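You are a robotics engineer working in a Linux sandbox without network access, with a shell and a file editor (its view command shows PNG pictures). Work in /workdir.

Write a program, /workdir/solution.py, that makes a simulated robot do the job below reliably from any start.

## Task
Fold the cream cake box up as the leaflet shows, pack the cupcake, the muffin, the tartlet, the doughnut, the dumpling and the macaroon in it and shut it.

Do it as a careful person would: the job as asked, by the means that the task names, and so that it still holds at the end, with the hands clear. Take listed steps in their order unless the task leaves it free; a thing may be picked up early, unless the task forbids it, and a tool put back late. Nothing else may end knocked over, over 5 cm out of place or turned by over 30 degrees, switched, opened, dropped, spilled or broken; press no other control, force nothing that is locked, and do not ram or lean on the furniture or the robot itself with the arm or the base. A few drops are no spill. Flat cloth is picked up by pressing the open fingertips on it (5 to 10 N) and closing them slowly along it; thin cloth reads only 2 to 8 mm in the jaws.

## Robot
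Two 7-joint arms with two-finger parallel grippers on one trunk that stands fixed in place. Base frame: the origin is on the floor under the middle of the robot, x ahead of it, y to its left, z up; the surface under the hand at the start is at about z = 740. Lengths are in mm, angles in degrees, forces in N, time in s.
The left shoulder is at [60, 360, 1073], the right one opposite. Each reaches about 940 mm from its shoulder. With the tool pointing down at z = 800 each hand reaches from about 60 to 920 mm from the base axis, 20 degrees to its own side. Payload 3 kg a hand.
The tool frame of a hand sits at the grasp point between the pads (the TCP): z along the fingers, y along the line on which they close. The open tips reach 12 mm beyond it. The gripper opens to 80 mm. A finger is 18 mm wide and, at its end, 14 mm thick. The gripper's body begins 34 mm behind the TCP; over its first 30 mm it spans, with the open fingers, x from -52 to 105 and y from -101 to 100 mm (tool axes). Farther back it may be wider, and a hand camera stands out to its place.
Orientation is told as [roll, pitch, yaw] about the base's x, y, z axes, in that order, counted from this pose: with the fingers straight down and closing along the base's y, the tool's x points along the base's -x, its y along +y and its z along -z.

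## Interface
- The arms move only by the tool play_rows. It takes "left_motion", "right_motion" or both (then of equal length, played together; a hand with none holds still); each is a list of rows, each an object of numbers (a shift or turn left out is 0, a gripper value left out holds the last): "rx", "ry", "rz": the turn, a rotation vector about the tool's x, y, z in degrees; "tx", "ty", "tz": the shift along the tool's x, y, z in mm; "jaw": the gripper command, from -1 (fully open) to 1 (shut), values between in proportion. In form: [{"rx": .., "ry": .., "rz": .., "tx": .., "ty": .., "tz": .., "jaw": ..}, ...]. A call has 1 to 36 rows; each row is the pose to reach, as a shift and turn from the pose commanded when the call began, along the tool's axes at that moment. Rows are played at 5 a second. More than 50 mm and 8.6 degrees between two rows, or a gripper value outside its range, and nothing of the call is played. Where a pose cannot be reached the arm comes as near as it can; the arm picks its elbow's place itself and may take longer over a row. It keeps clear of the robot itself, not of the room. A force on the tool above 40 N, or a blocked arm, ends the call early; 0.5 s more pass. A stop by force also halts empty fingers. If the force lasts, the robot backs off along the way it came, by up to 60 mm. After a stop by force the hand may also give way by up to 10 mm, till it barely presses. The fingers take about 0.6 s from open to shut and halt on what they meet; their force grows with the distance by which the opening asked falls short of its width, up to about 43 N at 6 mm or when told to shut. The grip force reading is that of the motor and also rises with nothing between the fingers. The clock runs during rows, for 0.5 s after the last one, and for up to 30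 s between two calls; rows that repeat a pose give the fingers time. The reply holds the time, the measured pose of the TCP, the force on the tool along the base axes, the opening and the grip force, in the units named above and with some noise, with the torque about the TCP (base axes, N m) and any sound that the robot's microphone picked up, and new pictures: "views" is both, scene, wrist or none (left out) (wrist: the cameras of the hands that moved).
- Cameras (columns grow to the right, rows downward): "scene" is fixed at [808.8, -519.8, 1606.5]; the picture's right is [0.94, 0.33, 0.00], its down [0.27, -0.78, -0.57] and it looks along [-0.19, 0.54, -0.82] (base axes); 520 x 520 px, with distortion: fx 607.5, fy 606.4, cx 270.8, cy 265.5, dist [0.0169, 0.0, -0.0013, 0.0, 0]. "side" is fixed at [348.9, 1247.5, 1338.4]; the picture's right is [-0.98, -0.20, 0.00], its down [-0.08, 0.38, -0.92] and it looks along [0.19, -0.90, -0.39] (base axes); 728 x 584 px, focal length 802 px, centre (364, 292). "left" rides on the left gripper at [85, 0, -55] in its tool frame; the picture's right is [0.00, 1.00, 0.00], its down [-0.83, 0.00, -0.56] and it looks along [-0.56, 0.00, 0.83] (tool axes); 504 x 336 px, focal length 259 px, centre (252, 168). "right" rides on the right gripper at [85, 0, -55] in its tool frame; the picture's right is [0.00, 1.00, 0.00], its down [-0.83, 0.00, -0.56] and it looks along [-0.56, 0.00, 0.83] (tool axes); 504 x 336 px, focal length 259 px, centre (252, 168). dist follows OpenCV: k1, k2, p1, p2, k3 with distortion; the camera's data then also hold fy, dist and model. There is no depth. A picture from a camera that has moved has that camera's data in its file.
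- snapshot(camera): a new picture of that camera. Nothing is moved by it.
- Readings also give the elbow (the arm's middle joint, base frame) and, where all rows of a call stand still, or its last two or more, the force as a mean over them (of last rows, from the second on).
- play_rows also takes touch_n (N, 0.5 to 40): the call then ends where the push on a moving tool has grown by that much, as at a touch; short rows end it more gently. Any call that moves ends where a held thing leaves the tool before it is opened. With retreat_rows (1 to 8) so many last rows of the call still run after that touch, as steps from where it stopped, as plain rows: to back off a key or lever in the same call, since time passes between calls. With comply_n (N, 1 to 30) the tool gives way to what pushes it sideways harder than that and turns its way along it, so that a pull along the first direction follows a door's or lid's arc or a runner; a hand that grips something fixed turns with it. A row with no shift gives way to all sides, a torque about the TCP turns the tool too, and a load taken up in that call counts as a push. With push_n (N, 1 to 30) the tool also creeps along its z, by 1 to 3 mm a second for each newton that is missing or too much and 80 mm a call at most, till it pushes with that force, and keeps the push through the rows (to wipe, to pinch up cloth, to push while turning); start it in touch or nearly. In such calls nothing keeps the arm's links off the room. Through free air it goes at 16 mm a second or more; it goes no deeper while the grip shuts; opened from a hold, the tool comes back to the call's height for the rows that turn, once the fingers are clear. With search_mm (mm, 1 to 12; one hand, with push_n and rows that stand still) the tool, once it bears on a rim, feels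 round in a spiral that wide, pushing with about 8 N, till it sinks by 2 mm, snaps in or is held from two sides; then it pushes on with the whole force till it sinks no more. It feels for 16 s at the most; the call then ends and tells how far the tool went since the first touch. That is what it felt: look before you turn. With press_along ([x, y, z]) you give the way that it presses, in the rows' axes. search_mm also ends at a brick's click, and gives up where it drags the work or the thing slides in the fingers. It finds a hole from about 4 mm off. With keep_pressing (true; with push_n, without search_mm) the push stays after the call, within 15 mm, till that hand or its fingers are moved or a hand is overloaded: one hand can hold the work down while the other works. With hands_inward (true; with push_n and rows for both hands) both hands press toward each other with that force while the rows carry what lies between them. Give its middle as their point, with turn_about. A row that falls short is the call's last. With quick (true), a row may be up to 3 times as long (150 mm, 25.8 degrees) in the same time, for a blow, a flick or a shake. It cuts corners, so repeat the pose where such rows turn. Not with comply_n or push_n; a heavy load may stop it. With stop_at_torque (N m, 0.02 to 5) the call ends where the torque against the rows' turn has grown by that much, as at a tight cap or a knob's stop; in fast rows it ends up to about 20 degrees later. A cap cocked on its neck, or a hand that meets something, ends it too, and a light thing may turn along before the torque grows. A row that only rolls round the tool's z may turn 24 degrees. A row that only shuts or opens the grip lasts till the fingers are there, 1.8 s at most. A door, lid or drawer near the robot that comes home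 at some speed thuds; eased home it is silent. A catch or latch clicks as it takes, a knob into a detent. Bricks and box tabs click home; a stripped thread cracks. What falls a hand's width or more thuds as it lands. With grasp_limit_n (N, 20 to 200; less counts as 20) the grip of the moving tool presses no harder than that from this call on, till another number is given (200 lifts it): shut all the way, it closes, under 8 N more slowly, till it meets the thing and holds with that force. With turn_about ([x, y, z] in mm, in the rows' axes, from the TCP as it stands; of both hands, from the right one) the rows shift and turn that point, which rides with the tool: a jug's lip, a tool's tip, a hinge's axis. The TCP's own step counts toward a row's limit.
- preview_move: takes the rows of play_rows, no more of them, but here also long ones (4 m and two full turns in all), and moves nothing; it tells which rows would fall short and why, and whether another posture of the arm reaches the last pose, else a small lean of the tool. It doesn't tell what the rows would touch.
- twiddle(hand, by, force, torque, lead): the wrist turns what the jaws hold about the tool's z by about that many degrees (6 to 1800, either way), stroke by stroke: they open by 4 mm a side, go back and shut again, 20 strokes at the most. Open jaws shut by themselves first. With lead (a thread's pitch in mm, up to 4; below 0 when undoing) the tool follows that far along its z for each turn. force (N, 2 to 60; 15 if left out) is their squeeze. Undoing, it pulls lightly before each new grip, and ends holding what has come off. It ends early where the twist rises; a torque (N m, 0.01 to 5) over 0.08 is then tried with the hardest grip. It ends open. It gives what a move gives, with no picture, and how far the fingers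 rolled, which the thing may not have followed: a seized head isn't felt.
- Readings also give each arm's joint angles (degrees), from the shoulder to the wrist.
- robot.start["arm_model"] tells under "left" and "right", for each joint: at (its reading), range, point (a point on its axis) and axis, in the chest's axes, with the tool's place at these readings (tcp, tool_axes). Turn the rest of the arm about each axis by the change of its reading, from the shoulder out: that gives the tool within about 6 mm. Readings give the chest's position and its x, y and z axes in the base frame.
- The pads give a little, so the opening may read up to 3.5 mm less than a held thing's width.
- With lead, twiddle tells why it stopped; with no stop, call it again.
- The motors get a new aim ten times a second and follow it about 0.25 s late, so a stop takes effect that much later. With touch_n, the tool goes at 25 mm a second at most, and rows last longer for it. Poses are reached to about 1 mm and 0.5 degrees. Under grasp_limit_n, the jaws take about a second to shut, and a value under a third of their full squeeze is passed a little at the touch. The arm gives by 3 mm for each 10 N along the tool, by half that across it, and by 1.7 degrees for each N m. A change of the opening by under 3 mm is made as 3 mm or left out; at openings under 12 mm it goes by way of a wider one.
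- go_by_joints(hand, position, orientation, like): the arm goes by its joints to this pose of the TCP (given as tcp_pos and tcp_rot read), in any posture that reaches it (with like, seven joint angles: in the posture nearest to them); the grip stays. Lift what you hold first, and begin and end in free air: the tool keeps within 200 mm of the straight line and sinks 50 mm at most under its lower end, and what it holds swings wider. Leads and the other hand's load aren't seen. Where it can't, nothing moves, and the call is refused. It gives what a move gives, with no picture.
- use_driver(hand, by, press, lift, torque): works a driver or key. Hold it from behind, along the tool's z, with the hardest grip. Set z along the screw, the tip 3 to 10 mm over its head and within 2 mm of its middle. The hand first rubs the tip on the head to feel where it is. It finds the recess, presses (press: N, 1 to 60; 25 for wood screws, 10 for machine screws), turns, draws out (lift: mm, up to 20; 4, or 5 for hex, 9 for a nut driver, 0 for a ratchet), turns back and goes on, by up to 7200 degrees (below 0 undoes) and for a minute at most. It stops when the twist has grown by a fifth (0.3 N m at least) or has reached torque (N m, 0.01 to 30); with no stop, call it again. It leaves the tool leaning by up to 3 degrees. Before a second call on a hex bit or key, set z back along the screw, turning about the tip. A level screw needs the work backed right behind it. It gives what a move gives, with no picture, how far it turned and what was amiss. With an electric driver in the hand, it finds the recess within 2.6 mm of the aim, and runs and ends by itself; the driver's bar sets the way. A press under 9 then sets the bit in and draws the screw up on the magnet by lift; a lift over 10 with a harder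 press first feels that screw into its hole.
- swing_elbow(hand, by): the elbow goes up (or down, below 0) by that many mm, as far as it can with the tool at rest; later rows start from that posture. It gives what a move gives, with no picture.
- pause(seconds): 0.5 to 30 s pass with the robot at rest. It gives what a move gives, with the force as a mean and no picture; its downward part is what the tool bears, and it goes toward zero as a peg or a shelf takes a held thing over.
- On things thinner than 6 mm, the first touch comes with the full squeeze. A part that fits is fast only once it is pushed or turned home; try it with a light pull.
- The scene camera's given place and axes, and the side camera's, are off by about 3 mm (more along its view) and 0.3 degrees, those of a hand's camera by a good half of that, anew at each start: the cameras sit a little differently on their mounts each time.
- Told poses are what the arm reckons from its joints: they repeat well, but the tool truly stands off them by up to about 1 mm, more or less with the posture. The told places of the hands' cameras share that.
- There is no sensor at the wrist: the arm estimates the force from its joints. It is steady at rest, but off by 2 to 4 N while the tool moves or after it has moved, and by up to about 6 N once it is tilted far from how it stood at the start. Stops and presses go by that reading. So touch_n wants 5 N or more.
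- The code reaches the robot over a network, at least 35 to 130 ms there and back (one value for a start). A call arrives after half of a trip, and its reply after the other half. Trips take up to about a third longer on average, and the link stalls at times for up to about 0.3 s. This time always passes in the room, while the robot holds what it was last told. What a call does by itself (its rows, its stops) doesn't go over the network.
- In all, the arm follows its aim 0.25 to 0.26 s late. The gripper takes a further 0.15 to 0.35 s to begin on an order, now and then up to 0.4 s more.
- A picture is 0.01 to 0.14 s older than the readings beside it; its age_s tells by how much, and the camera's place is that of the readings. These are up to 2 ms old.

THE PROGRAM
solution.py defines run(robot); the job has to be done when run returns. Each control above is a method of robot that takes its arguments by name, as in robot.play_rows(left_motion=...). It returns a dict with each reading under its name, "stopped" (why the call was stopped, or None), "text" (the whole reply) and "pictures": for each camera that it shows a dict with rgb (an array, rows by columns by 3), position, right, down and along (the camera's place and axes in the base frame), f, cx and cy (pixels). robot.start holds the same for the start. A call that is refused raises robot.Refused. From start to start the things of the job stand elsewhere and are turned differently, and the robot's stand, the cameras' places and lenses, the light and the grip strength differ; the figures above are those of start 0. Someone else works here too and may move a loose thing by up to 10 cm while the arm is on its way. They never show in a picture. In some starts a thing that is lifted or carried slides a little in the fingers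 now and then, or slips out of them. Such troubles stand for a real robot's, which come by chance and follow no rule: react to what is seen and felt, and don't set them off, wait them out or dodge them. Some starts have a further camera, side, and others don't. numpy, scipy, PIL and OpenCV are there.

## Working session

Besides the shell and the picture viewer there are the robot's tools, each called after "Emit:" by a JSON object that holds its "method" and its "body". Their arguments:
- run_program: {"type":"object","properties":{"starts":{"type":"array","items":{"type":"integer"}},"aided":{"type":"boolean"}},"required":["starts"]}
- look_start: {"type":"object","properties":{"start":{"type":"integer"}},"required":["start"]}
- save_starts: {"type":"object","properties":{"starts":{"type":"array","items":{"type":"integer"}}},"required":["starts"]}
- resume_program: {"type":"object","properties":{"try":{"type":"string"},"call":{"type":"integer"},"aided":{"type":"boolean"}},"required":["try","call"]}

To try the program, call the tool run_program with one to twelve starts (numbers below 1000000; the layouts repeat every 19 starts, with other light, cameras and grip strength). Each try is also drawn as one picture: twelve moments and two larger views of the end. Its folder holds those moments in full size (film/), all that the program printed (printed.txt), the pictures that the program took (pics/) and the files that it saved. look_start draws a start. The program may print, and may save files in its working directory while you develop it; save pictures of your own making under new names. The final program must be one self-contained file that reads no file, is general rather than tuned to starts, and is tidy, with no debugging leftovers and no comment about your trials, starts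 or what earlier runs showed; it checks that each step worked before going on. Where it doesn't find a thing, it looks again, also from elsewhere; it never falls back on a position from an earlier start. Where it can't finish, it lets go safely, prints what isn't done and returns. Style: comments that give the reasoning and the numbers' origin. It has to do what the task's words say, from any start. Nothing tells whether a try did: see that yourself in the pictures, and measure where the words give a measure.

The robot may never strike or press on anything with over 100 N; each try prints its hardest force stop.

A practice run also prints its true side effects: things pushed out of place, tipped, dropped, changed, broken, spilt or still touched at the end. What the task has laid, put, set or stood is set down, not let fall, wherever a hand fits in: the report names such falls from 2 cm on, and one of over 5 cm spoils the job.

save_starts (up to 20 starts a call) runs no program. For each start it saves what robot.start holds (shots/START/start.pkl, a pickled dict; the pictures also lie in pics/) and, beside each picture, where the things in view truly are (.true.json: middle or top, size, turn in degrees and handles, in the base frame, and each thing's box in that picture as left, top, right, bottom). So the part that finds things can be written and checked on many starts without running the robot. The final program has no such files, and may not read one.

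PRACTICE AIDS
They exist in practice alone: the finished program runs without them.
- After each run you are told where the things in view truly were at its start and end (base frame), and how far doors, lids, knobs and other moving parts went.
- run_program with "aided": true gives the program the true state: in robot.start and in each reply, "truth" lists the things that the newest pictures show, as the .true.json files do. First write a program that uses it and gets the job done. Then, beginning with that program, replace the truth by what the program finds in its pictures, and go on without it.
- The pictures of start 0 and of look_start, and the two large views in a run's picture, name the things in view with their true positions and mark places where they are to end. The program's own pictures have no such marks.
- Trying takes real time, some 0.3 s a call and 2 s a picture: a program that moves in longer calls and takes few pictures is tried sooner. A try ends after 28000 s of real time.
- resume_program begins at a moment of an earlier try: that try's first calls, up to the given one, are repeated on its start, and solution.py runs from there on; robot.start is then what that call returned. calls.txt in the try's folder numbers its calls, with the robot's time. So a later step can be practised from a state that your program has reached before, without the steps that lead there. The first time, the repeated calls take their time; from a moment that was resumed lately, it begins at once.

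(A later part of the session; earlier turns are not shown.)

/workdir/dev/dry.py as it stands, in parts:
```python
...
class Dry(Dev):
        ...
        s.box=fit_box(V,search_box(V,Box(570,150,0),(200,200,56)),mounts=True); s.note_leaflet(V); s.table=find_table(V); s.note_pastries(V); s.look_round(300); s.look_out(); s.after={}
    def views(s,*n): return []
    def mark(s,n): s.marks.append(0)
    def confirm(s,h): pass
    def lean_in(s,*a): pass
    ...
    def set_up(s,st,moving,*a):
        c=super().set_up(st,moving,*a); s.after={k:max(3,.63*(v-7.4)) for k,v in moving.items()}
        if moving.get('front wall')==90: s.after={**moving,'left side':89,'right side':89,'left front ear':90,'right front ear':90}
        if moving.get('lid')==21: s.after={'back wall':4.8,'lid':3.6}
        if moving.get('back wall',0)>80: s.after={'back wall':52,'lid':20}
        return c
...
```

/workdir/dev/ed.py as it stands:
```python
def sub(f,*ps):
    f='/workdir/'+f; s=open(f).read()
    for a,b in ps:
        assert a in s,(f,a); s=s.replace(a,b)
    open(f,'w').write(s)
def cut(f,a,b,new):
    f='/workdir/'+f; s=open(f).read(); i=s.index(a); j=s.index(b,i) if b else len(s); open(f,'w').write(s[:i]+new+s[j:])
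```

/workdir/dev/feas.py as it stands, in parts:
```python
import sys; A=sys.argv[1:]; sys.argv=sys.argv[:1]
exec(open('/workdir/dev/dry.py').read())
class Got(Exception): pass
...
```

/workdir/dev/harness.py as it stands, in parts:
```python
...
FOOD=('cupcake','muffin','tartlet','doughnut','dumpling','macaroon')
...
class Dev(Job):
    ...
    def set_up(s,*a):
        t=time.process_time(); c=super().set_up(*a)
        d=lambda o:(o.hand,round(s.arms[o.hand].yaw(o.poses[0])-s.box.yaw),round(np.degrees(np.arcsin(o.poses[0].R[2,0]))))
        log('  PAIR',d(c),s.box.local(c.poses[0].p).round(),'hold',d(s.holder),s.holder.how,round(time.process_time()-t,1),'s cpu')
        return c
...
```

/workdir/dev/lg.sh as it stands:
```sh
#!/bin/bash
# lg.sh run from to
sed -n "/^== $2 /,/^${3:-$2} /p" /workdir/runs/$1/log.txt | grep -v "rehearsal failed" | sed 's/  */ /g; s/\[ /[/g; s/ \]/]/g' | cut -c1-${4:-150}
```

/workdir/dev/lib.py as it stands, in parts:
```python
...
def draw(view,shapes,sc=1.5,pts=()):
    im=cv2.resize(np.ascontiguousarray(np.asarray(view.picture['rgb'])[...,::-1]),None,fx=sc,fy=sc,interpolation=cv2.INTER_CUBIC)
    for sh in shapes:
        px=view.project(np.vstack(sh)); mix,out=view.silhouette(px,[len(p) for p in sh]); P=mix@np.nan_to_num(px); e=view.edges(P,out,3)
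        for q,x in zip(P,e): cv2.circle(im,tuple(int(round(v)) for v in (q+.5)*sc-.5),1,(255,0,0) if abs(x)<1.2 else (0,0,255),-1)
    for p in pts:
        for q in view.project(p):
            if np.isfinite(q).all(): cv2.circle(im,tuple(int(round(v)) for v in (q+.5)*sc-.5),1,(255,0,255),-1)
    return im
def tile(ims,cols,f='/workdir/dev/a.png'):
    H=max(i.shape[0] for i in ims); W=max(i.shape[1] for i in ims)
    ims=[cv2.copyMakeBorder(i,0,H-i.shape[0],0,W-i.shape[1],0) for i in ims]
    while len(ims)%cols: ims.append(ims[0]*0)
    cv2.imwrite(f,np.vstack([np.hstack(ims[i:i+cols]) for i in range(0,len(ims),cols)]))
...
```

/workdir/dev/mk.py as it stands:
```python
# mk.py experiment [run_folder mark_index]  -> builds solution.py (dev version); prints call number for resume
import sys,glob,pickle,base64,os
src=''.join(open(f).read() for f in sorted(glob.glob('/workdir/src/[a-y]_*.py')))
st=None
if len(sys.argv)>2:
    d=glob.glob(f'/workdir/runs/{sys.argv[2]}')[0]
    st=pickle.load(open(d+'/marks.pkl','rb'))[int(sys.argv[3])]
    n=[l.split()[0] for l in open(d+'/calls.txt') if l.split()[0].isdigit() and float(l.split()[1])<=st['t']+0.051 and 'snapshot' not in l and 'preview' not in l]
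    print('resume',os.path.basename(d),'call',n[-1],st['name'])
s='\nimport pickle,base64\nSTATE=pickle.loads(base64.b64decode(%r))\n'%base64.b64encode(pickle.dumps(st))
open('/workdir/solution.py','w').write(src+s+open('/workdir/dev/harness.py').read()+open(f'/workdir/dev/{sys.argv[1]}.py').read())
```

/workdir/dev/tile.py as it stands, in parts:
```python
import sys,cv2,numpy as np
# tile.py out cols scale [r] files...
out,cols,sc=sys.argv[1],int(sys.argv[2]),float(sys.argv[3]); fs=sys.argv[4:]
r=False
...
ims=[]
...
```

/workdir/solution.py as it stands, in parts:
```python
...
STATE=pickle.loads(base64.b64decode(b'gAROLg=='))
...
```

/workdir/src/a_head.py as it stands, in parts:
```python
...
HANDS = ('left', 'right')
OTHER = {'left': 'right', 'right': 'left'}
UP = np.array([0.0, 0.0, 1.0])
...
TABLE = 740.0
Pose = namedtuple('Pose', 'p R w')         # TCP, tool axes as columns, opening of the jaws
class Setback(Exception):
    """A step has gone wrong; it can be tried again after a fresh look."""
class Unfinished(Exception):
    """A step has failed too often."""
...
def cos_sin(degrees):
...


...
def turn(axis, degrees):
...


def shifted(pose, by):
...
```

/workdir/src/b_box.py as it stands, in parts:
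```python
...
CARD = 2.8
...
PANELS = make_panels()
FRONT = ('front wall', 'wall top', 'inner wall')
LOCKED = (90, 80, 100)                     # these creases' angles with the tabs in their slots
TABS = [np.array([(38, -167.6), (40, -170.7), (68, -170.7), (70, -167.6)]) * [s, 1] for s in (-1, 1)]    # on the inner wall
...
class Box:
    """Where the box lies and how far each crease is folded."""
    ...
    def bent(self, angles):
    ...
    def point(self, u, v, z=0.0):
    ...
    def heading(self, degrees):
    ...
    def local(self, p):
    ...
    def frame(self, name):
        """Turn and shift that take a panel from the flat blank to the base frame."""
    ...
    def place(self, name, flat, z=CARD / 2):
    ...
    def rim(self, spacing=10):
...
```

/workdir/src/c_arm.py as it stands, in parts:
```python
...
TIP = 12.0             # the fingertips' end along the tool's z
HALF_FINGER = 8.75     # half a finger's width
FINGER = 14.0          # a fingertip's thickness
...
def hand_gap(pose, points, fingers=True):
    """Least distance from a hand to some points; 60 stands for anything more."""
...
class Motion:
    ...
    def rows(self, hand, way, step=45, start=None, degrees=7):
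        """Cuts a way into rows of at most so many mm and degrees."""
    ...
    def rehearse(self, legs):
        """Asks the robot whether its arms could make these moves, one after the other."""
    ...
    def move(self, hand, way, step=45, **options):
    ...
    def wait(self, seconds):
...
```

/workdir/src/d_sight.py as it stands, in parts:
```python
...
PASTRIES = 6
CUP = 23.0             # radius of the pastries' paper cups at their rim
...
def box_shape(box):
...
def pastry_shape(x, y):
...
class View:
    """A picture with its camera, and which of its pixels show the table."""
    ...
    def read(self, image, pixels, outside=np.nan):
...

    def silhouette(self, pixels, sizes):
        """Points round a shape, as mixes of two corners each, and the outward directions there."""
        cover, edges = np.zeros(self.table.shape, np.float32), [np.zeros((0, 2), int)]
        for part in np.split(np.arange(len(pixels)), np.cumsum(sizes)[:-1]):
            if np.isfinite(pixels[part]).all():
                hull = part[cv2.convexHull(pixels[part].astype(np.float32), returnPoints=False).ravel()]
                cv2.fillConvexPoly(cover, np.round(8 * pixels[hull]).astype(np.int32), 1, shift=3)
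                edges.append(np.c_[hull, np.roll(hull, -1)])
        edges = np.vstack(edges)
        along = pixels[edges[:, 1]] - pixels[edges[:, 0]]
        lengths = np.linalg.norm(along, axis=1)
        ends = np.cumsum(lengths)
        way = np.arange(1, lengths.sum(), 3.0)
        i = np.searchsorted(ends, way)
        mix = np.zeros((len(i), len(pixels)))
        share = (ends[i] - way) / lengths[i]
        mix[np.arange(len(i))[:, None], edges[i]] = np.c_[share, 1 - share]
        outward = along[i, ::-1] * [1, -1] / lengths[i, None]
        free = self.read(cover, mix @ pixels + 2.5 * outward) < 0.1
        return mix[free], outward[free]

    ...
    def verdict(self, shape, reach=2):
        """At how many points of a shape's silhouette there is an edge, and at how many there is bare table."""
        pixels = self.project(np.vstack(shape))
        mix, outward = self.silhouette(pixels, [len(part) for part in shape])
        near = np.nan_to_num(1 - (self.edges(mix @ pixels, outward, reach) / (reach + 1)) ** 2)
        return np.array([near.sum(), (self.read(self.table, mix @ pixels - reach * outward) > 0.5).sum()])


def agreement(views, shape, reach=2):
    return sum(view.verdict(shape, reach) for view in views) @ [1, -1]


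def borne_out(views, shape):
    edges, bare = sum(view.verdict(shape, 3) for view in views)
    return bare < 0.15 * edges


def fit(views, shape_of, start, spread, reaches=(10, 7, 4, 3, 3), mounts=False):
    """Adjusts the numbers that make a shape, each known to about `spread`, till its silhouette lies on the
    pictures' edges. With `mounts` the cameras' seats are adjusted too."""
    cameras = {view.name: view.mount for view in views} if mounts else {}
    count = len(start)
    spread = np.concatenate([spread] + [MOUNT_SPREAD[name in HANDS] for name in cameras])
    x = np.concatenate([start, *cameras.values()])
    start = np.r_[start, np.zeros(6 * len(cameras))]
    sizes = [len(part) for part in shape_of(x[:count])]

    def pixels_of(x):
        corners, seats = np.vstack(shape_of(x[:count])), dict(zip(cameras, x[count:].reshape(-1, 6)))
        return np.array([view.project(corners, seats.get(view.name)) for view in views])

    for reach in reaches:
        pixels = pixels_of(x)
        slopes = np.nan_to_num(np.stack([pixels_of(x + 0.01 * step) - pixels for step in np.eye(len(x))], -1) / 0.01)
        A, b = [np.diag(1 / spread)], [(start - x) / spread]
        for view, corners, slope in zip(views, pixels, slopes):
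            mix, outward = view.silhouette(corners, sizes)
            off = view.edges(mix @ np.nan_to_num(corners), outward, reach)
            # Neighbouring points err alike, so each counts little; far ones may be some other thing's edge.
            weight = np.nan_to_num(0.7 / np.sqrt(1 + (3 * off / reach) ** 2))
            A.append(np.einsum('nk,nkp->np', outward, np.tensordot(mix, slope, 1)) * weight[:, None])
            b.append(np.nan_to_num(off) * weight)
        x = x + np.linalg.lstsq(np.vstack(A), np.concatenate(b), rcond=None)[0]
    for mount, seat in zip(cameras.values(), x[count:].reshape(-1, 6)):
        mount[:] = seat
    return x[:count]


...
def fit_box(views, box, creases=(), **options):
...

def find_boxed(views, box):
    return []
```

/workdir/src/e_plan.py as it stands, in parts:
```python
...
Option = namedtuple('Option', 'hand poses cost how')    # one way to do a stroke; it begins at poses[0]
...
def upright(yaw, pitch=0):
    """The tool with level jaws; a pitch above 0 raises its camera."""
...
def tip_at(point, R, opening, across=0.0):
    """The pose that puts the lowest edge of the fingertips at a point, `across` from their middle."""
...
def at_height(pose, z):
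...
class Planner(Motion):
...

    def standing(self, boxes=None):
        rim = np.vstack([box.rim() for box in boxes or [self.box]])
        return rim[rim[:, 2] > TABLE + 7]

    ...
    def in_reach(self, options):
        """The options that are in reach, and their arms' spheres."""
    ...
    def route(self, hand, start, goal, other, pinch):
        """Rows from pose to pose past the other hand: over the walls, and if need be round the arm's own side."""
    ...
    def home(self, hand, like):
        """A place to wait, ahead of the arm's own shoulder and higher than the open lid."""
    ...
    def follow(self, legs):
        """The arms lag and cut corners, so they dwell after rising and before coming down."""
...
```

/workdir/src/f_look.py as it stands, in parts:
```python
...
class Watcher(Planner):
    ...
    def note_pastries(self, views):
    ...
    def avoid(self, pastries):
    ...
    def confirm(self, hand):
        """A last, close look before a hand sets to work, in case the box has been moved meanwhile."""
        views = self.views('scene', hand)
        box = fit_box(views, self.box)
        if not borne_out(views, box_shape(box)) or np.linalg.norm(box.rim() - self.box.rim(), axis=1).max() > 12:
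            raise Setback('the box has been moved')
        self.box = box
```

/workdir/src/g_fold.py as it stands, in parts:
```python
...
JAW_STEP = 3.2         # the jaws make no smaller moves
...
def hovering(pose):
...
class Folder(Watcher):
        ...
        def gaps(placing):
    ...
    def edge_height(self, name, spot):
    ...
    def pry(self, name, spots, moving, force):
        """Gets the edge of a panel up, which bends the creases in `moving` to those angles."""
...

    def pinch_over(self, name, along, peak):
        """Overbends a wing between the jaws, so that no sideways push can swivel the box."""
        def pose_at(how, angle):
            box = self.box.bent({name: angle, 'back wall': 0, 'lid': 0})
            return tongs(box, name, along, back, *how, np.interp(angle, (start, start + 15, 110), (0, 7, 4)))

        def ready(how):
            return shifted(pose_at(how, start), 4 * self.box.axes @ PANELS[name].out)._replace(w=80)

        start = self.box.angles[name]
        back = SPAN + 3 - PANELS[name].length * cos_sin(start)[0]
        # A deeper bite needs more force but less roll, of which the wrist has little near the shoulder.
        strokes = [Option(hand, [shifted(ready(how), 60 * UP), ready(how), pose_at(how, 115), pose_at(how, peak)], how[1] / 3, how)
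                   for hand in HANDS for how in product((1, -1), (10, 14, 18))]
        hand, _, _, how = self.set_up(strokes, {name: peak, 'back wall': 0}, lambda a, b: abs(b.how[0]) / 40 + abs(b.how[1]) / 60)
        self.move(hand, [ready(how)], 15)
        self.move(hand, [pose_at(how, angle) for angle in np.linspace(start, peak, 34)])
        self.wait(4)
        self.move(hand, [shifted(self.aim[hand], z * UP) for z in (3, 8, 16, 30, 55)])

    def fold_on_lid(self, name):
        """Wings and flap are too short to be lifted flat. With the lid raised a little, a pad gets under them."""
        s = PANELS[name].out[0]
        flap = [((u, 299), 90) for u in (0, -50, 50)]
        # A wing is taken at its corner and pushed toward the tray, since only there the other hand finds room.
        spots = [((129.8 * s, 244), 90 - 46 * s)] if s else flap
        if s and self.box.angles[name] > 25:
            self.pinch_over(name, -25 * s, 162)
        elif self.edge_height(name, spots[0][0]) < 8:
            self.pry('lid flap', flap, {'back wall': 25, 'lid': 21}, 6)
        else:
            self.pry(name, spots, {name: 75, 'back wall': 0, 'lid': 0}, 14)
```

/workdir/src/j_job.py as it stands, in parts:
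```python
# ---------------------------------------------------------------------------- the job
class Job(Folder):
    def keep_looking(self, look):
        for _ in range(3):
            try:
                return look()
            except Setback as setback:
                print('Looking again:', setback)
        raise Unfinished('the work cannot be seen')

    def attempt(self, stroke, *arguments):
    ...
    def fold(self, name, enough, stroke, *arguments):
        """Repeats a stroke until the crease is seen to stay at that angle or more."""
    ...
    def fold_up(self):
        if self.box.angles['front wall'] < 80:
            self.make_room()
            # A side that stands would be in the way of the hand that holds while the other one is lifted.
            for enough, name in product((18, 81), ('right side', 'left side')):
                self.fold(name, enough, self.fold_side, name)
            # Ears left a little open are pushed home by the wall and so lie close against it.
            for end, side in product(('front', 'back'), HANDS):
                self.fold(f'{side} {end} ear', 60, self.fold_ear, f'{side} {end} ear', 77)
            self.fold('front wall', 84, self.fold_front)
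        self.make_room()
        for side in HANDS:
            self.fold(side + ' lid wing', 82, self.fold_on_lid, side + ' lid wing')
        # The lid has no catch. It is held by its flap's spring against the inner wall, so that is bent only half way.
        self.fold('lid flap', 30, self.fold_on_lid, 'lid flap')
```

```bash
cd /workdir && cat > src/h_pack.py <<'EOF'

# ---------------------------------------------------------------------------- packing
# Two rows of three with 7 mm between the cups, so that slanting jaws find room in the gaps. The
# back row comes first, so that nothing is carried over what is packed.
SLOTS = [(u, v) for v in (31, -22) for u in (0, 53, -53)]
GRIP_HEIGHT = 21       # of the TCP over a cup's foot: the pads then meet its rim
# The pads touch a cup at 44.6 mm. A firm pastry then resists with 3 N a mm, a soft one with 0.5,
# and 7 N dents them. So the jaws are asked for less, try by try, till a light force is felt.
SQUEEZES = (43.7, 42.4)
LIGHT_GRIP = 1.2


class Packer(Folder):
    def grips(self, spot, floor, opening, others):
        """Ways for a hand to come down round a cup that stands at this spot and height."""
        things = np.vstack([self.leaflet, self.standing(spacing=4)] + [pastry_shape(*p)[0] for p in others])
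        options = []
        for yaw, pitch in product(range(0, 360, 15), (0, 14, 35)):
            pose = Pose(np.r_[spot[:2], TABLE + floor + GRIP_HEIGHT], upright(self.box.yaw + yaw, pitch), opening)
            gap = min(hand_gap(shifted(pose, z * UP), things) for z in (0, 15, 30, 55))
            if gap > 0.5:
                options += [Option(hand, [hovering(pose), pose], pitch / 10 + 8 / (gap + 1), pitch) for hand in HANDS]
        return self.in_reach(options)[0]

    def free_slots(self, others):
        slots = [self.box.point(*slot)[:2] for slot in SLOTS]
        return [slot for slot in slots if all(np.linalg.norm(slot - p) > 2 * CUP for p in others)]

    def errands(self):
        """Yields what could be moved next and where to, the best first. Each place is a spot and its height."""
        middle, everything = self.box.origin[:2], self.loose + self.boxed
        slots = self.free_slots([])
        astray = [(p, CARD) for p in self.boxed if np.linalg.norm(slots - p, axis=1).min() > 12]
        sources = astray + [(p, 0) for p in sorted(self.loose, key=lambda p: np.linalg.norm(p - middle))]
        for source in sources:
            for slot in self.free_slots([p for p in everything if p is not source[0]]):
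                yield source, (slot, CARD)
        # The hand has to lean to reach far, but can't lean in the box. It then sets the pastry down half way.
        taken = np.vstack([self.box.rim()[:, :2], self.leaflet[:, :2], *everything])
        for source, spot in product(sources, (self.box.point(u, v)[:2] for v in (-170, -240) for u in (0, -80, 80))):
            if np.linalg.norm(taken - spot, axis=1).min() > 75 and cv2.pointPolygonTest(self.table, tuple(spot), True) > 50:
                yield source, (spot, 0)

    def go_for_pastry(self):
        """Takes a hand high over the next pastry. Returns that hand and its poses for taking and for setting down."""
        for (spot, floor), goal in self.errands():
            others = [p for p in self.loose + self.boxed if p is not spot]
            ways = [(take.cost + put.cost + abs(arm.yaw(take.poses[0]) - arm.yaw(put.poses[0])) / 60, take, put)
                    for take, put in product(self.grips(spot, floor, 52 if floor else 58, others), self.grips(*goal, 50, others))
                    if (take.hand, take.how) == (put.hand, put.how) for arm in [self.arms[take.hand]]]
            for _, take, put in sorted(ways, key=lambda way: way[0])[:4]:
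                hand, other = take.hand, OTHER[take.hand]
                legs = self.legs({other: self.home(other, self.aim[other]), hand: shifted(take.poses[0], 60 * UP)})
                if legs and self.rehearse(legs + [(hand, take.poses + put.poses)]):
                    self.follow(legs)
                    return hand, take.poses[1], put.poses[1]
        raise Setback('no pastry can be taken')

    def centre_on(self, hand, pose):
        """The pose, moved to where the hand's own camera sees the pastry."""
        self.wait(0.5)
        views = self.views('scene', hand)
        floor = pose.p[2] - TABLE - GRIP_HEIGHT
        if floor < 1:
            self.note_pastries(views)
            spot = min(self.loose, key=lambda p: np.linalg.norm(p - pose.p[:2]), default=pose.p[:2])
            spot = fit(views[1:], lambda p: pastry_shape(*p), spot, [6, 6], (14, 10, 6, 4))
            if np.linalg.norm(spot - pose.p[:2]) > 14 or not borne_out(views[1:], pastry_shape(*spot), 6):
                raise Setback('the pastry has been moved')
            pose = pose._replace(p=np.r_[spot, pose.p[2]])
        self.avoid([p for p in self.loose + self.boxed if np.linalg.norm(p - pose.p[:2]) > CUP])
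        if hand_gap(pose, self.things) < -2:
            raise Setback('something has been put in the way')
        return pose

    def grip_lightly(self, hand, pose):
        for opening in SQUEEZES:
            # The last step is as short as can be, since a fast touch makes the jaws bite.
            self.move(hand, [pose._replace(w=opening + k * JAW_STEP) for k in (2, 1, 0) for _ in range(4)])
            forces = []
            for _ in range(3):
                self.wait(0.5)
                forces.append(self.reply[hand + '_grip_force'])
            if np.mean(forces) > LIGHT_GRIP:
                break

    def carry(self, hand, goal):
        """Keeps a pastry just higher than the others wherever the walls allow, in case it slips."""
        def lowered(pose):
            low = at_height(pose, TABLE + GRIP_HEIGHT + 38)
            return low if hand_gap(low, walls) > 45 else pose

        walls, start = np.vstack([self.standing(), self.leaflet]), self.aim[hand]
        way = self.route(hand, hovering(start), goal._replace(w=start.w), self.aim[OTHER[hand]], 6)
        if way is None:
            raise Setback('there is no way to carry the pastry')
        self.move(hand, [shifted(start, 4 * UP), lowered(hovering(start))], 8)
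        self.move(hand, [lowered(pose) for pose in self.rows(hand, way, 16, hovering(start))] + way[-1:], 20)

    def pack_one(self):
        hand, take, put = self.go_for_pastry()
        take = self.centre_on(hand, take)
        self.move(hand, [hovering(take)], 20)
        self.centre_on(hand, take)
        self.move(hand, [take], 10)
        try:
            self.grip_lightly(hand, take)
            held = self.views(hand)[0]
            self.carry(hand, hovering(put))
            before = self.box
            views = self.confirm(hand)
            if not still_held(held, views[1], take):
                raise Setback('the pastry has slipped out')
            put = Pose(self.box.point(*before.local(put.p)), put.R, self.aim[hand].w)
            self.move(hand, [hovering(put), shifted(put, 8 * UP), shifted(put, 3 * UP), put], 9)
        except Setback:
            raise
        self.move(hand, [put._replace(w=50)] * 4 + [shifted(put, z * UP)._replace(w=50) for z in (6, 14, 24, 36, 50)])
EOF
cat > src/i_shut.py <<'EOF'

# ---------------------------------------------------------------------------- shutting
# Back wall, lid and the fingers' reach under the lid, as the two rise together under a light push.
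RISE = np.array([(0, 0, 3), (5, 5, 5), (12, 10, 8), (18, 13, 11), (26, 14, 14), (35, 14, 17), (45, 12, 20), (75, 12, 20),
                 (88, 14, 20), (90, 25, 20), (90, 60, 20)], float)


def lid_at(box, back, lid):
    return box.bent({'back wall': back, 'lid': lid})


def scoop(box, along, slope, clear=0.0):
    """Shut fingers, leaning back, behind the front edge of a lid that has risen by `slope` degrees in all."""
    back, lid, bite = (np.interp(slope, RISE[:, :2].sum(1), column) for column in RISE.T)
    box, R = lid_at(box, back, lid), upright(box.yaw + 90, 45)
    _, ray, inward = box.frame('lid')[0].T
    lip = box.place('lid', [(along, 263.5)], 0)[0] + bite * (R[:, 2] if R[:, 2] @ inward < 0 else -ray)
    return Pose(lip + clear * box.heading(90) - R @ [np.copysign(HALF_FINGER, R[:, 0] @ inward), 0, TIP], R, 0)


def astride(box, flip, back, lid):
    """One fingertip on the lid, 62 mm from its crease, and the other behind the back wall."""
    slope = 180 - back - lid
    roll = min(36, slope + 14)
    (c, s), behind = cos_sin(roll), box.heading(90)
    across, down = s * UP - c * behind, -s * behind - c * UP
    R = np.column_stack([np.cross(flip * across, down), flip * across, down])
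    spot = lid_at(box, back, lid).place('lid', [(0, 119.7 + 62)], -FINGER / 2 * abs(cos_sin(slope - roll)[1]))[0]
    return Pose(spot - TIP * down - (32 + FINGER / 2) * across, R, 64)


def from_the_front(box, v, z, pitch, opening):
    """A hand that leans away from the lid, with the leading edge of its fingertips at that place."""
    R = upright(box.yaw + 90, -pitch)
    return Pose(box.point(0, v, z) - R @ [-HALF_FINGER, 0, TIP], R, opening)


class Shutter(Packer):
    def raise_lid(self, peak, seconds):
        """Stands the back wall up with the lid, till that slopes by `peak` degrees, and lets them spring back."""
        now = self.box.angles['back wall'] + self.box.angles['lid']
        if self.edge_height('lid', (0, 263.5)) < 12:
            return self.pry('lid flap', [((0, 299), 90)], {'back wall': 25, 'lid': 21}, 5)
        first = max(5, 0.8 * now - 2)
        strokes = [Option('left', [hovering(scoop(self.box, u, first, 14))]
                          + [scoop(self.box, u, *at) for at in ((first, 14), (57, 0), (peak, 0))], abs(u) / 30, u) for u in (0, -30, 30)]
        holds = [Option('right', [pose, hovering(pose)], 0, (u, -74)) for u in (0, -20, -40, 20) for pitch in (0, -20, -40)
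                 for pose in [tip_at(self.box.point(u, -74, 46), upright(self.box.yaw + 90, pitch), 0)]]
        u = self.set_up(strokes, {'back wall': 88, 'lid': peak - 95}, lambda a, b: abs(a.how - b.how[0]) / 40, holds).how
        self.guesses += [{'back wall': back, 'lid': lid} for back in (35, 45, 55) for lid in (5, 15, 25)]
        self.move('left', [scoop(self.box, u, first, 14)] * 2, 20)
        self.move('left', [scoop(self.box, u, first)], 3)
        self.move('left', [scoop(self.box, u, slope) for slope in np.arange(peak, first, -4)[::-1]], 15)
        self.wait(seconds)
        self.move('left', [scoop(self.box, u, slope) for slope in np.linspace(peak, 0.38 * peak, 14)]
                  + [scoop(self.box, u, 0.38 * peak, 50)], 25)

    def shut_lid(self):
        """The left hand brings the lid down. The right one first keeps the box from sliding away,
        then bends the flap in and guides it past the front wall like a shoehorn."""
        def span():
            a, b = self.pose('left'), self.pose('right')
            return (a.p + a.R @ [0, -flip * a.w / 2, TIP] - b.p - b.R @ [-HALF_FINGER, 0, TIP]) @ behind

        now, behind = (self.box.angles['back wall'], self.box.angles['lid']), self.box.heading(90)
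        for flip in (-1, 1):
            first, stop = shifted(astride(self.box, flip, *now), 70 * behind), from_the_front(self.box, -95, 39, 40, 70)
            legs = self.legs({'left': first, 'right': stop})
            if legs and self.rehearse(legs + [('left', [astride(self.box, flip, 90, 75)])]):
                break
        else:
            raise Setback('the hands found no room at the lid')
        self.follow(legs)
        self.confirm('right')
        box = self.box
        self.guesses = [{'back wall': back, 'lid': lid, 'lid flap': flap} for back in (45, 58, 70, 88)
                        for lid, flap in ((20, 45), (35, 45), (45, 65), (58, 65), (75, 75), (92, 88))]
        self.move('right', [from_the_front(box, -79, 39, 40, 70)], 6)
        way = [(65, 35), (80, 40), (90, 42), (90, 50), (90, 57)]
        self.move('left', [shifted(astride(box, flip, *now), 45 * behind)]
                  + [astride(box, flip, *np.maximum(at, now)) for at in way], 12)
        self.move('right', [from_the_front(box, -119, 39, 40, 70)], 20)
        self.move('left', [astride(box, flip, 90, lid) for lid in (66, 70, 75)], 6)
        self.move('right', [from_the_front(box, -110, 50, 10, 0)], 20)
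        self.move('right', [from_the_front(box, -66, 50, 10, 0)], 3.5)
        # The flap's end has to be 6 mm inside the inner wall, which is 150 mm from the back of the box.
        for _ in range(3):
            if span() > 144.5:
                self.move('right', [shifted(self.aim['right'], min(span() - 143.3, 12) * behind)], 3)
        self.move('left', [astride(box, flip, 90, lid) for lid in (80, 85, 88, 88)], 2.5)
        self.move('right', [from_the_front(box, -115, 50, 25, 0)], 15)
        self.move('left', [astride(box, flip, 90, lid) for lid in (93, 95)], 2)
        self.wait(5)
        self.move('left', [shifted(self.aim['left'], 60 * UP + 20 * behind)], 5)
        self.box = box.bent(self.guesses[-1])
EOF
cat > dev/e.py <<'EOF'
exec(open('/workdir/dev/ed.py').read())
sub('src/e_plan.py',("def standing(self, boxes=None):","def standing(self, boxes=None, spacing=10):"),("box.rim() for box in boxes or","box.rim(spacing) for box in boxes or"))
sub('src/d_sight.py',("def borne_out(views, shape):","def borne_out(views, shape, reach=3):"),("view.verdict(shape, 3)","view.verdict(shape, reach)"),("def find_boxed(","def still_held(before, now, pose):\n    return True\n\n\ndef find_boxed("))
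sub('src/f_look.py',("has been moved')\n        self.box = box\n","has been moved')\n        self.box = box\n        return views\n"))
sub('src/j_job.py',("class Job(Folder)","class Job(Shutter)"),("""self.fold_on_lid, 'lid flap')
""","""self.fold_on_lid, 'lid flap')
        # Let go at once, the lid falls back far enough to be out of the way of the packing.
        self.fold('back wall', 30, self.raise_lid, 102, 0.5)

    def pack(self):
        for _ in range(3 * PASTRIES):
            if len(self.boxed) == PASTRIES:
                return
            self.attempt(self.pack_one)
        raise Unfinished(f'only {len(self.boxed)} pastries are packed')

    def shut(self):
        self.fold('lid', 15, self.raise_lid, 134, 4)
        self.fold('lid', 85, self.shut_lid)
"""))
EOF
python3 dev/e.py
cat > dev/y2.py <<'EOF'
class X(Dev):
    def views(s,*n):
        v=super().views(*n); global TT; TT={**TT,**{f:s.T[f] for f in FOOD if f in s.T}}; return v
    def grip_lightly(s,h,p):
        super().grip_lightly(h,p); f=min(FOOD,key=lambda f:np.linalg.norm(p.p[:2]-TT[f]['centre'][:2]))
        print('  ',f,h,((p.p-TT[f]['centre'])@p.R)[:2],s.aim[h].w,s.pose(h).w,s.reply[h+'_grip_force'])
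TT={}
def find_boxed(views,box):
    return [np.array(t['centre'][:2]) for t in TT.values() if (abs(box.local(np.array(t['centre'])))<[90,70,25]).all()]
def run(robot):
    d=X(robot)
    d.box=d.box.bent(dict(zip(FRONT,LOCKED)))
    d.fold_up(); d.pack(); d.shut()
EOF
python3 dev/mk.py y2 090_start0 22
```

```text
resume 090_start0 call 588 fold_on_lid LF
```

```bash
cd /workdir && cat > dev/e.py <<'EOF'
exec(open('/workdir/dev/ed.py').read())
sub('dev/dry.py',("    def views(s,*n): return []\n","""    def views(s,*n): return [None]*2
    def centre_on(s,h,pose):
        s.src=pose.p[:2]; s.avoid([p for p in s.loose+s.boxed if np.linalg.norm(p-pose.p[:2])>CUP]); return pose
    def go_for_pastry(s):
        h,a,b=super().go_for_pastry(); s.dst=b.p; print(' ',h[0],round(np.degrees(np.arcsin(a.R[2,0]))),round(s.arms[h].yaw(b)-s.box.yaw),s.box.local(b.p)[:2].round(),end=''); return h,a,b
    def pack_one(s):
        super().pack_one(); s.loose=[p for p in s.loose if np.linalg.norm(p-s.src)>5]; (s.boxed if s.dst[2]>762 else s.loose).append(s.dst[:2]); s.avoid(s.loose+s.boxed)
    def shut_lid(s): super().shut_lid(); print(' shut',s.box.origin[:2],round(s.box.yaw),end='')
"""),("def confirm(s,h): pass","def confirm(s,h): return [None]*2"),("s.after={'back wall':52,'lid':20}","s.after={'back wall':52,'lid':20} if moving['lid']>20 else {'back wall':45,'lid':5}"))
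EOF
python3 dev/e.py; cat > dev/y1.py <<'EOF'
def run(robot):
    d=Dev(robot)
    try:
        if not STATE: d.keep_looking(d.survey)
        d.fold_up(); d.pack(); d.shut()
    except Unfinished as e: print('UNFINISHED',e)
EOF
python3 dev/mk.py y1; timeout 550 python3 dev/dry.py 0 2>&1 | cut -c1-400 | tail -30
```

```text
===== 0 -> [552. 156.   1.]  r 0 90 [-0. 31.]  r 0 30 [53. 31.]  r 0 150 [-53.  31.]  r 0 90 [  0. -22.]  r 0 45 [ 53. -22.]  r 0 45 [-53. -22.] shut [551.7 156.2] 1 t 890.3 cpu 40
```

```bash
cd /workdir && python3 dev/mk.py y2 090_start0 22
```

```text
resume 090_start0 call 588 fold_on_lid LF
```

Emit:
{"method": "resume_program", "body": {"try": "090_start0", "call": 588, "aided": true}}

```text
start 0: the program crashed; ended at 1131 s after 134 calls; force stops 2, the hardest at 40 N; side effects: none; picture: runs/093_start0/film.png
truly, at the start (base frame, mm): cream cake box middle [572.0, 117.0, 741.0], turned 1.0 degrees; cupcake middle [590.0, -228.0, 754.0], turned -3.0 degrees; cream cake box inside top [572.0, 119.0, 743.0], turned 1.0 degrees; muffin middle [720.0, -254.0, 755.0], turned -153.0 degrees; tartlet middle [611.0, -96.0, 752.0], turned 5.0 degrees; doughnut middle [448.0, -168.0, 754.0], turned 89.0 degrees; dumpling middle [528.0, -154.0, 755.0], turned -11.0 degrees; macaroon middle [733.0, -76.0, 755.0], turned 81.0 degrees; cream cake box left side middle [452.0, 115.0, 741.0], turned to 0.0 degrees (shut 90.0, open 0.0); cream cake box back wall middle [570.0, 215.0, 741.0], turned to -0.0 degrees (shut 90.0, open 0.0); cream cake box left back ear middle [450.0, 212.0, 741.0], turned to 0.0 degrees (shut 90.0, open 0.0); cream cake box front wall middle [574.0, 19.0, 741.0], turned to -0.0 degrees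 (shut 90.0, open 0.0); cream cake box left front ear middle [454.0, 14.0, 741.0], turned to -0.0 degrees (shut 90.0, open 0.0); cream cake box lid middle [569.0, 308.0, 741.0], turned to 0.0 degrees (shut 90.0, open 0.0); cream cake box left lid wing middle [458.0, 309.0, 741.0], turned to 0.0 degrees (shut 90.0, open 0.0); cream cake box wall top middle [575.0, -6.0, 741.0], turned to -0.0 degrees (shut 90.0, open 0.0)
truly, at the end (base frame, mm): cream cake box middle [576.0, 156.0, 741.0], turned 1.0 degrees; cupcake middle [590.0, -228.0, 754.0], turned -3.0 degrees; cream cake box inside top [576.0, 158.0, 743.0], turned 1.0 degrees; muffin middle [720.0, -254.0, 755.0], turned -153.0 degrees; tartlet middle [611.0, -96.0, 752.0], turned 5.0 degrees; doughnut middle [448.0, -168.0, 754.0], turned 89.0 degrees; dumpling middle [528.0, -154.0, 755.0], turned -11.0 degrees; macaroon middle [733.0, -76.0, 755.0], turned 81.0 degrees; cream cake box lid flap middle [570.0, 385.0, 851.0], turned to 54.1 degrees (shut 90.0, open 0.0); cream cake box lid middle [572.0, 331.0, 789.0], turned to 37.0 degrees (shut 90.0, open 0.0); cream cake box right lid wing middle [667.0, 325.0, 803.0], turned to 88.8 degrees (shut 90.0, open 0.0); cream cake box left lid wing middle [477.0, 321.0, 803.0], turned to 87.5 degrees (shut 90.0, open 0.0); cream cake box wall top middle [577.0, 83.0, 785.0], turned to 88.6 degrees (shut 90.0, open 0.0); cream cake box front wall middle [578.0, 79.0, 763.0], turned to 89.3 degrees (shut 90.0, open 0.0); cream cake box inner wall middle [577.0, 86.0, 764.0], turned to 90.4 degrees (shut 90.0, open 0.0); cream cake box left front ear middle [505.0, 81.0, 763.0], turned to 89.5 degrees (shut 90.0, open 0.0)
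truly, parts that move: cream cake box left side turns from 90 (shut) to 0 (open) degrees: 0 at the start, -0.1 to 146.6 on the way, 89.1 at the end; cream cake box back wall turns from 90 (shut) to 0 (open) degrees: -0 at the start, -0 to 15.1 on the way, 0.6 at the end; cream cake box left back ear turns from 90 (shut) to 0 (open) degrees: 0 at the start, -27.9 to 139.9 on the way, 80.4 at the end; cream cake box front wall turns from 90 (shut) to 0 (open) degrees: -0 at the start, -0.1 to 91.1 on the way, 89.3 at the end; cream cake box left front ear turns from 90 (shut) to 0 (open) degrees: -0 at the start, -27.9 to 136.9 on the way, 89.5 at the end; cream cake box lid turns from 90 (shut) to 0 (open) degrees: 0 at the start, 0 to 91.6 on the way, 37 at the end; cream cake box left lid wing turns from 90 (shut) to 0 (open) degrees: 0 at the start, 0 to 151 on the way, 87.5 at the end; cream cake box wall top turns from 90 (shut) to 0 (open) degrees: -0 at the start, -0 to 98.1 on the way, 88.6 at the end
0 raise_lid  t937 v2: lid=12
1 raise_lid  t976 v4: lid=32 LF=54 moved [ 1. -8.  0.] ANG ERR {'IW': (100, 90.5)}
Setback: the box has been moved
2 raise_lid  t1003 v6:  ANG ERR {'IW': (100, 90.5)}
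3 raise_lid  t1041 v8: lid=39 ANG ERR {'IW': (100, 90.4)}
4 raise_lid  t1079 v10:  ANG ERR {'IW': (100, 90.4)}
Setback: the box has been moved
5 raise_lid  t1105 v12:  ANG ERR {'IW': (100, 90.4)}
Setback: the box has been moved
6 raise_lid  t1131 v14:  ANG ERR {'IW': (100, 90.4)}
Traceback (most recent call last):
  File "solution.py", line 1659, in run
    d.fold_up(); d.pack(); d.shut()
    ~~~~~~~~~^^
  File "solution.py", line 1550, in fold_up
    self.fold('back wall', 30, self.raise_lid, 102, 0.5)
    ~~~~~~~~~^^^^^^^^^^^^^^^^^^^^^^^^^^^^^^^^^^^^^^^^^^^
  File "solution.py", line 1525, in fold
    raise Unfinished(f'the {name} does not stay folded')
<run_path>.Unfinished: the back wall does not stay folded
```

```bash
cd /workdir && dev/lg.sh 093_start0 0 3 130; python3 dev/tile.py dev/a.png 3 0.7 $(ls runs/093_start0/film/*.png | tail -3)
```

```text
== 0 raise_lid 
 r 898.2 [0.2 -25. 28.5] e [0.2 0.1 -0.3] F [0.1 -0.3 2.7] w 0.0 33.3 | oF [-0.4 1.5 2.4]
 r 905.1 [-0.1 -25. 16.4] e [2.9 2.9 11.6] F [2.1 1. 20.7] w 0.0 33.1 | oF [1.1 -0.7 0.9]
 confirm v1 [-0.1 -0.6] -0.1 
 PAIR ('left', -180, 0) [-1. 254. 74.] hold ('right', 90, -17) (0, -30) 1.1 s cpu
 l 907.3 [-0.6 254.4 40.5] e [-0.6 0.7 0.5] F [-0.5 1.3 0.7] w 75.8 0.1 | oF [1.4 1.3 21.]
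 l 908.6 [0.1 246.4 41.] e [0.1 0.7 1.] F [-2.1 2.6 -1.1] w 76.2 0.7 | oF [1.5 1.5 21.]
 l 909.6 [0.4 245.2 40.2] e [0.3 1.1 0.3] F [-0.6 2.8 -0.1] w 76.2 0.9 | oF [-0.1 -1.9 25.3]
 r 909.6 [0.1 -24.4 16.4] e [3.7 2.1 13.7] F [-0.1 -1.9 25.3] w 0.0 33.4 | oF [-0.6 2.8 -0.1]
 l 910.3 [0.1 243.9 40.9] e [0. 1.2 1.] F [0.2 2.7 -0.3] w 76.2 0.7 | oF [-0.5 -4.5 26.4]
 r 910.3 [0.1 -24.4 16.3] e [4. 1. 13.3] F [-0.5 -4.5 26.4] w 0.0 33.4 | oF [0.2 2.7 -0.3]
 l 911.1 [0.2 242.2 40.6] e [0.1 1. 0.7] F [-0.2 2.4 0.7] w 76.2 1.3 | oF [0.8 -7.2 24.4]
 r 911.1 [0.1 -24.3 16.3] e [4.3 -0.1 13.1] F [0.8 -7.2 24.4] w 0.0 33.7 | oF [-0.2 2.4 0.7]
 r 913.5 [0.1 -24.3 16.3] e [4.8 -1.7 13.3] F [0.6 -9.2 25.1] w 0.0 33.6 | oF [0.2 2.4 0.2]
 r 914.3 [0.1 -24. 16.2] e [5.1 -2.8 12.9] F [0.8 -12.1 25.5] w 0.0 33.4 | oF [-0.8 2.8 1.7]
 l 915.0 [0.3 228.8 70.9] e [0.1 0.8 1.] F [-2.2 3.3 2.1] w 76.2 0.9 | oF [0.5 -12.5 25.7]
 r 915.0 [0.1 -23.9 16.2] e [5.1 -2.7 12.9] F [0.5 -12.5 25.7] w 0.0 33.3 | oF [-2.2 3.3 2.1]
 l 916.4 [-0.2 219.2 93.7] e [-0.5 0.9 0.8] F [-1.4 5.3 1.9] w 76.2 1.6 | oF [0.9 -11.2 24.9]
 r 925.2 [-0.1 -23.3 16.1] e [2.7 4. 11.3] F [1.4 2.9 21.] w 0.0 33.5 | oF [-0.7 0.3 0.2]
 r 928.5 [-0.2 -23.3 24.] e [-0.1 0. -0.1] F [-0.1 -0.8 -0.1] w 0.0 33.2 | oF [-1.4 1. -0.2]
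0 raise_lid t937 v2: lid=12 real 47
== 1 raise_lid 
 r 949.2 [0.1 -75.5 60.8] e [3.2 2.1 12.] F [-0. 2.7 25.5] w 0.0 33.8 | oF [-1.5 3. 0.8]
 confirm v3 [-1.2 -1.2] 0.1 POSE ERR [-1.9 -2. 0.5] tilt 1
 PAIR ('left', 90, 45) [2. 289. 74.] hold ('right', 90, -40) (0, -74) 0.3 s cpu
 l 951.9 [1. 300.1 25.] e [1. 12. 5.5] F [-0.7 18. 13.2] w 0.0 29.3 | oF [-0.8 -4.5 25.6]
 l 953.5 [1.5 292.5 29.] e [1.5 18.4 9.5] F [-4.4 31.3 21.9] w 0.0 29.4 | oF [-1. -10.4 26.1]
1 raise_lid t976 v4: lid=32 LF=54 moved [1. -8. 0.] ANG ERR {'IW': (100, 90.5)} real 83
== 2 raise_lid 
 r 989.7 [0.2 -76.7 60.5] e [3.4 0.9 11.7] F [1.5 2.6 26.5] w 0.0 33.3 | oF [1. 1.2 3.2]
2 raise_lid t1003 v6: ANG ERR {'IW': (100, 90.5)} real 103
== 3 raise_lid 
 r 1015.8 [-0.3 -75.8 60.7] e [2.9 1.8 11.9] F [0.1 2.4 28.] w 0.0 32.9 | oF [-0.7 1.6 2.5]
 confirm v7 [-0.4 -3.] 0.0 POSE ERR [-1.4 -3.2 -0.2] tilt 1 ANG ERR {'IW': (100, 90.5)}
 PAIR ('left', 90, 45) [1. 277. 77.] hold ('right', 90, -40) (0, -74) 0.3 s cpu
 l 1023.2 [0. 72.9 171.6] e [0. 4.5 3.3] F [-1.2 11.8 10.3] w 0.0 33.0 | oF [-1.1 -2.1 27.1]
3 raise_lid t1041 v8: lid=39 ANG ERR {'IW': (100, 90.4)} real 137
```

```bash
cd /workdir; cat >> dev/lib.py <<'EOF'
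def load(run,v):
    d=pickle.load(open(f'/workdir/runs/{run}/v{v:03}.pkl','rb')); st=d['state']
    class R:
        Refused=KeyError
        start=dict(st['reply'],arm_model=st['arm_model'])
        def preview_move(s,**k): return {'text':''}
    s=Job(R()); s.aim={h:Pose(*p) for h,p in st['aim'].items()}; s.box=Box(*st['box']); s.__dict__.update(st['keep'])
    return s,[View(n,p,s.mounts[n]) for n,p in d['pics'].items()],d['T']
EOF
cat > dev/t.py <<'EOF'
exec(open('/workdir/dev/lib.py').read())
s,V,T=load('093_start0',5)
b=fit_box(V,s.box); print(s.box.local(b.origin),[v.verdict(box_shape(b),3) for v in V],T['cream cake box'])
tile([draw(v,[box_shape(b)],1.3) for v in V],2)
EOF
python3 dev/t.py
```

```text
[ 0.  -2.2  0. ] [array([151.7,   3. ]), array([ 18.1, 278. ])] {'name': 'cream cake box', 'centre': [576.0, 162.0, 743.0], 'size': [198.0, 153.0, 3.0], 'yaw': 2.0, 'tilt': 1, 'foot_top_z': [740.0, 747.0]}
```

View /workdir/dev/a.png

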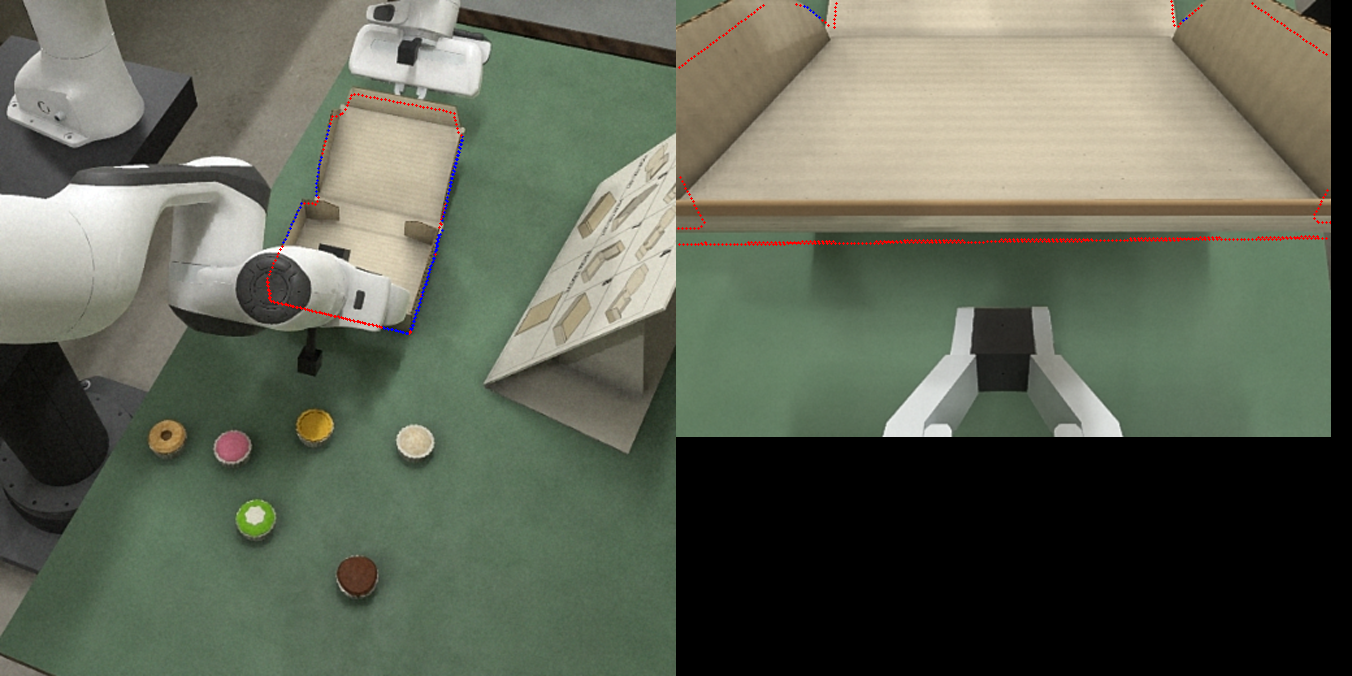

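```bash
cd /workdir && cat > dev/e.py <<'EOF'
exec(open('/workdir/dev/ed.py').read())
sub('src/d_sight.py',
('''    def silhouette(self, pixels, sizes):
        """Points round a shape, as mixes of two corners each, and the outward directions there."""
''','''    def silhouette(self, shape, pixels):
        """Points round a shape, as mixes of two corners each, and a step outward from each of them.
        That step is a pixel, or 0.75 mm for what is close to the lens."""
'''),
("np.cumsum(sizes)[:-1]","np.cumsum([len(part) for part in shape])[:-1]"),
("        outward = along[i, ::-1] * [1, -1] / lengths[i, None]\n",
"""        distance = np.linalg.norm(mix @ np.vstack(shape) - self.picture['position'], axis=1)
        outward = along[i, ::-1] * [1, -1] * (np.maximum(1, 0.75 * self.picture['f'] / distance) / lengths[i])[:, None]
"""),
("self.silhouette(pixels, [len(part) for part in shape])","self.silhouette(shape, pixels)"),
("    sizes = [len(part) for part in shape_of(x[:count])]\n","    shape = shape_of(x[:count])\n"),
("view.silhouette(corners, sizes)","view.silhouette(shape, corners)"),
("np.einsum('nk,nkp->np', outward, np.tensordot(mix, slope, 1)) * weight[:, None])","np.einsum('nk,nkp,n->np', outward, np.tensordot(mix, slope, 1), weight / (outward ** 2).sum(1)))"),
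("def borne_out(views, shape, reach=3):","def borne_out(views, shape):"),("view.verdict(shape, reach) for view in views)\n    return bare","view.verdict(shape, 3) for view in views)\n    return bare"),
)
sub('src/h_pack.py',("[6, 6], (14, 10, 6, 4))","[6, 6])"),("pastry_shape(*spot), 6)","pastry_shape(*spot))"))
sub('dev/lib.py',("view.silhouette(px,[len(p) for p in sh])","view.silhouette(sh,px)"))
sub('src/b_box.py',("LOCKED = (90, 80, 100) ","LOCKED = (90, 85, 95)  "))
cut('src/g_fold.py','    def fold_on_lid(',None,'''    def fold_on_lid(self, name):
        """Wings and flap are too short to be lifted flat. With the lid hovering, a pad gets under them."""
        s = PANELS[name].out[0]
        # A wing is taken at its corner and pushed toward the tray, since only there the other hand finds room.
        spots = [((129.8 * s, 244), 90 - 46 * s)] if s else [((u, 299), 90) for u in (0, -50, 50)]
        if s and self.box.angles[name] > 25:
            self.pinch_over(name, -25 * s, 162)
        elif self.edge_height(name, spots[0][0]) < 8:
            self.tip_tray()
        else:
            self.pry(name, spots, {name: 75, 'back wall': 0, 'lid': 0}, 14)
''')
sub('src/g_fold.py',("    def pinch_over(",'''    def tip_tray(self):
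        """Breaks the back crease by tipping the tray up while the back wall is pinned; the lid then hovers.
        Lifted by its far end, the lid might give way at its own crease instead."""
        def pose_at(how, angle, opening):
            u, R = how
            return Pose(hinge + turn(axis, angle) @ (self.box.point(u, -43, 38) - hinge), R, opening)

        hinge, axis, strokes = self.box.point(0, 76.5), self.box.heading(180), []
        for u, yaw in product((-99, 99), (90, 270)):
            how = u, turn(axis, 10) @ upright(self.box.yaw + yaw)
            strokes.append(Option('right', [hovering(pose_at(how, 0, 24)), pose_at(how, 0, 24), pose_at(how, 45, 0)], 0, how))
        holds = [Option('left', [pose, hovering(pose)], 0, (u, 90)) for u, pitch in product((-12, 12), (35, 42))
                 for pose in [tip_at(self.box.point(u, 90, CARD), upright(self.box.yaw + 90, pitch), 0)]]
        how = self.set_up(strokes, {'back wall': 8}, lambda a, b: 0, holds).how
        self.guesses += [{'back wall': angle} for angle in range(10, 26, 2)]
        self.move('right', [pose_at(how, 0, 24)] * 2 + [pose_at(how, 0, 1)] * 5, 12)
        self.move('right', [pose_at(how, angle, 1) for angle in np.r_[2:46:2, 44:0:-4, 1]])
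        self.move('right', [pose_at(how, 1, 24)] * 4)

    def pinch_over('''))
sub('src/i_shut.py',("""        if self.edge_height('lid', (0, 263.5)) < 12:
            return self.pry('lid flap', [((0, 299), 90)], {'back wall': 25, 'lid': 21}, 5)
        first = max(5, 0.8 * now - 2)
""","""        # Where the lid lies too low for the fingers, they meet its slanting flap, which does as well.
        first = max(7, now - 3)
"""),("first, 14","first, 40"),("(first, 14)","(first, 40)") if 0 else ("[scoop(self.box, u, first)], 3)","[scoop(self.box, u, first)], 5)"))
sub('src/j_job.py',("""            # Ears left a little open are pushed home by the wall and so lie close against it.
            for end, side in product(('front', 'back'), HANDS):
                self.fold(f'{side} {end} ear', 60, self.fold_ear, f'{side} {end} ear', 77)
""","""            # Ears left a little open are pushed home by their wall and so lie close against it.
            for (end, rest), side in product((('front', 77), ('back', 84)), HANDS):
                self.fold(f'{side} {end} ear', rest - 15, self.fold_ear, f'{side} {end} ear', rest)
"""))
EOF
python3 dev/e.py; sed -i '/dict(zip(FRONT,LOCKED/d' dev/y2.py; sed -i "s/if moving.get('lid')==21: s.after={'back wall':4.8,'lid':3.6}/if moving.get('back wall') in (0,8): s.after.update({'back wall':8,'lid':0})/" dev/dry.py; python3 dev/mk.py y1; timeout 550 python3 dev/dry.py 4 2>&1 | cut -c1-400 | tail -12;  python3 dev/mk.py y2 090_start4 5
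```

```text
===== 4 -> [544. 170.  -0.]Setback: the hands found no room at the front wall
Setback: the hands found no room at the back wall
Setback: the hands found no room at the back wall
Setback: the hands found no room at the back wall
Setback: the hands found no room at the back wall
Setback: the hands found no room at the back wall
Setback: the hands found no room at the back wall
Setback: the hands found no room at the back wall
UNFINISHED the left lid wing does not stay folded
 t 394.0 cpu 54
resume 090_start4 call 180 fold_side LS
```

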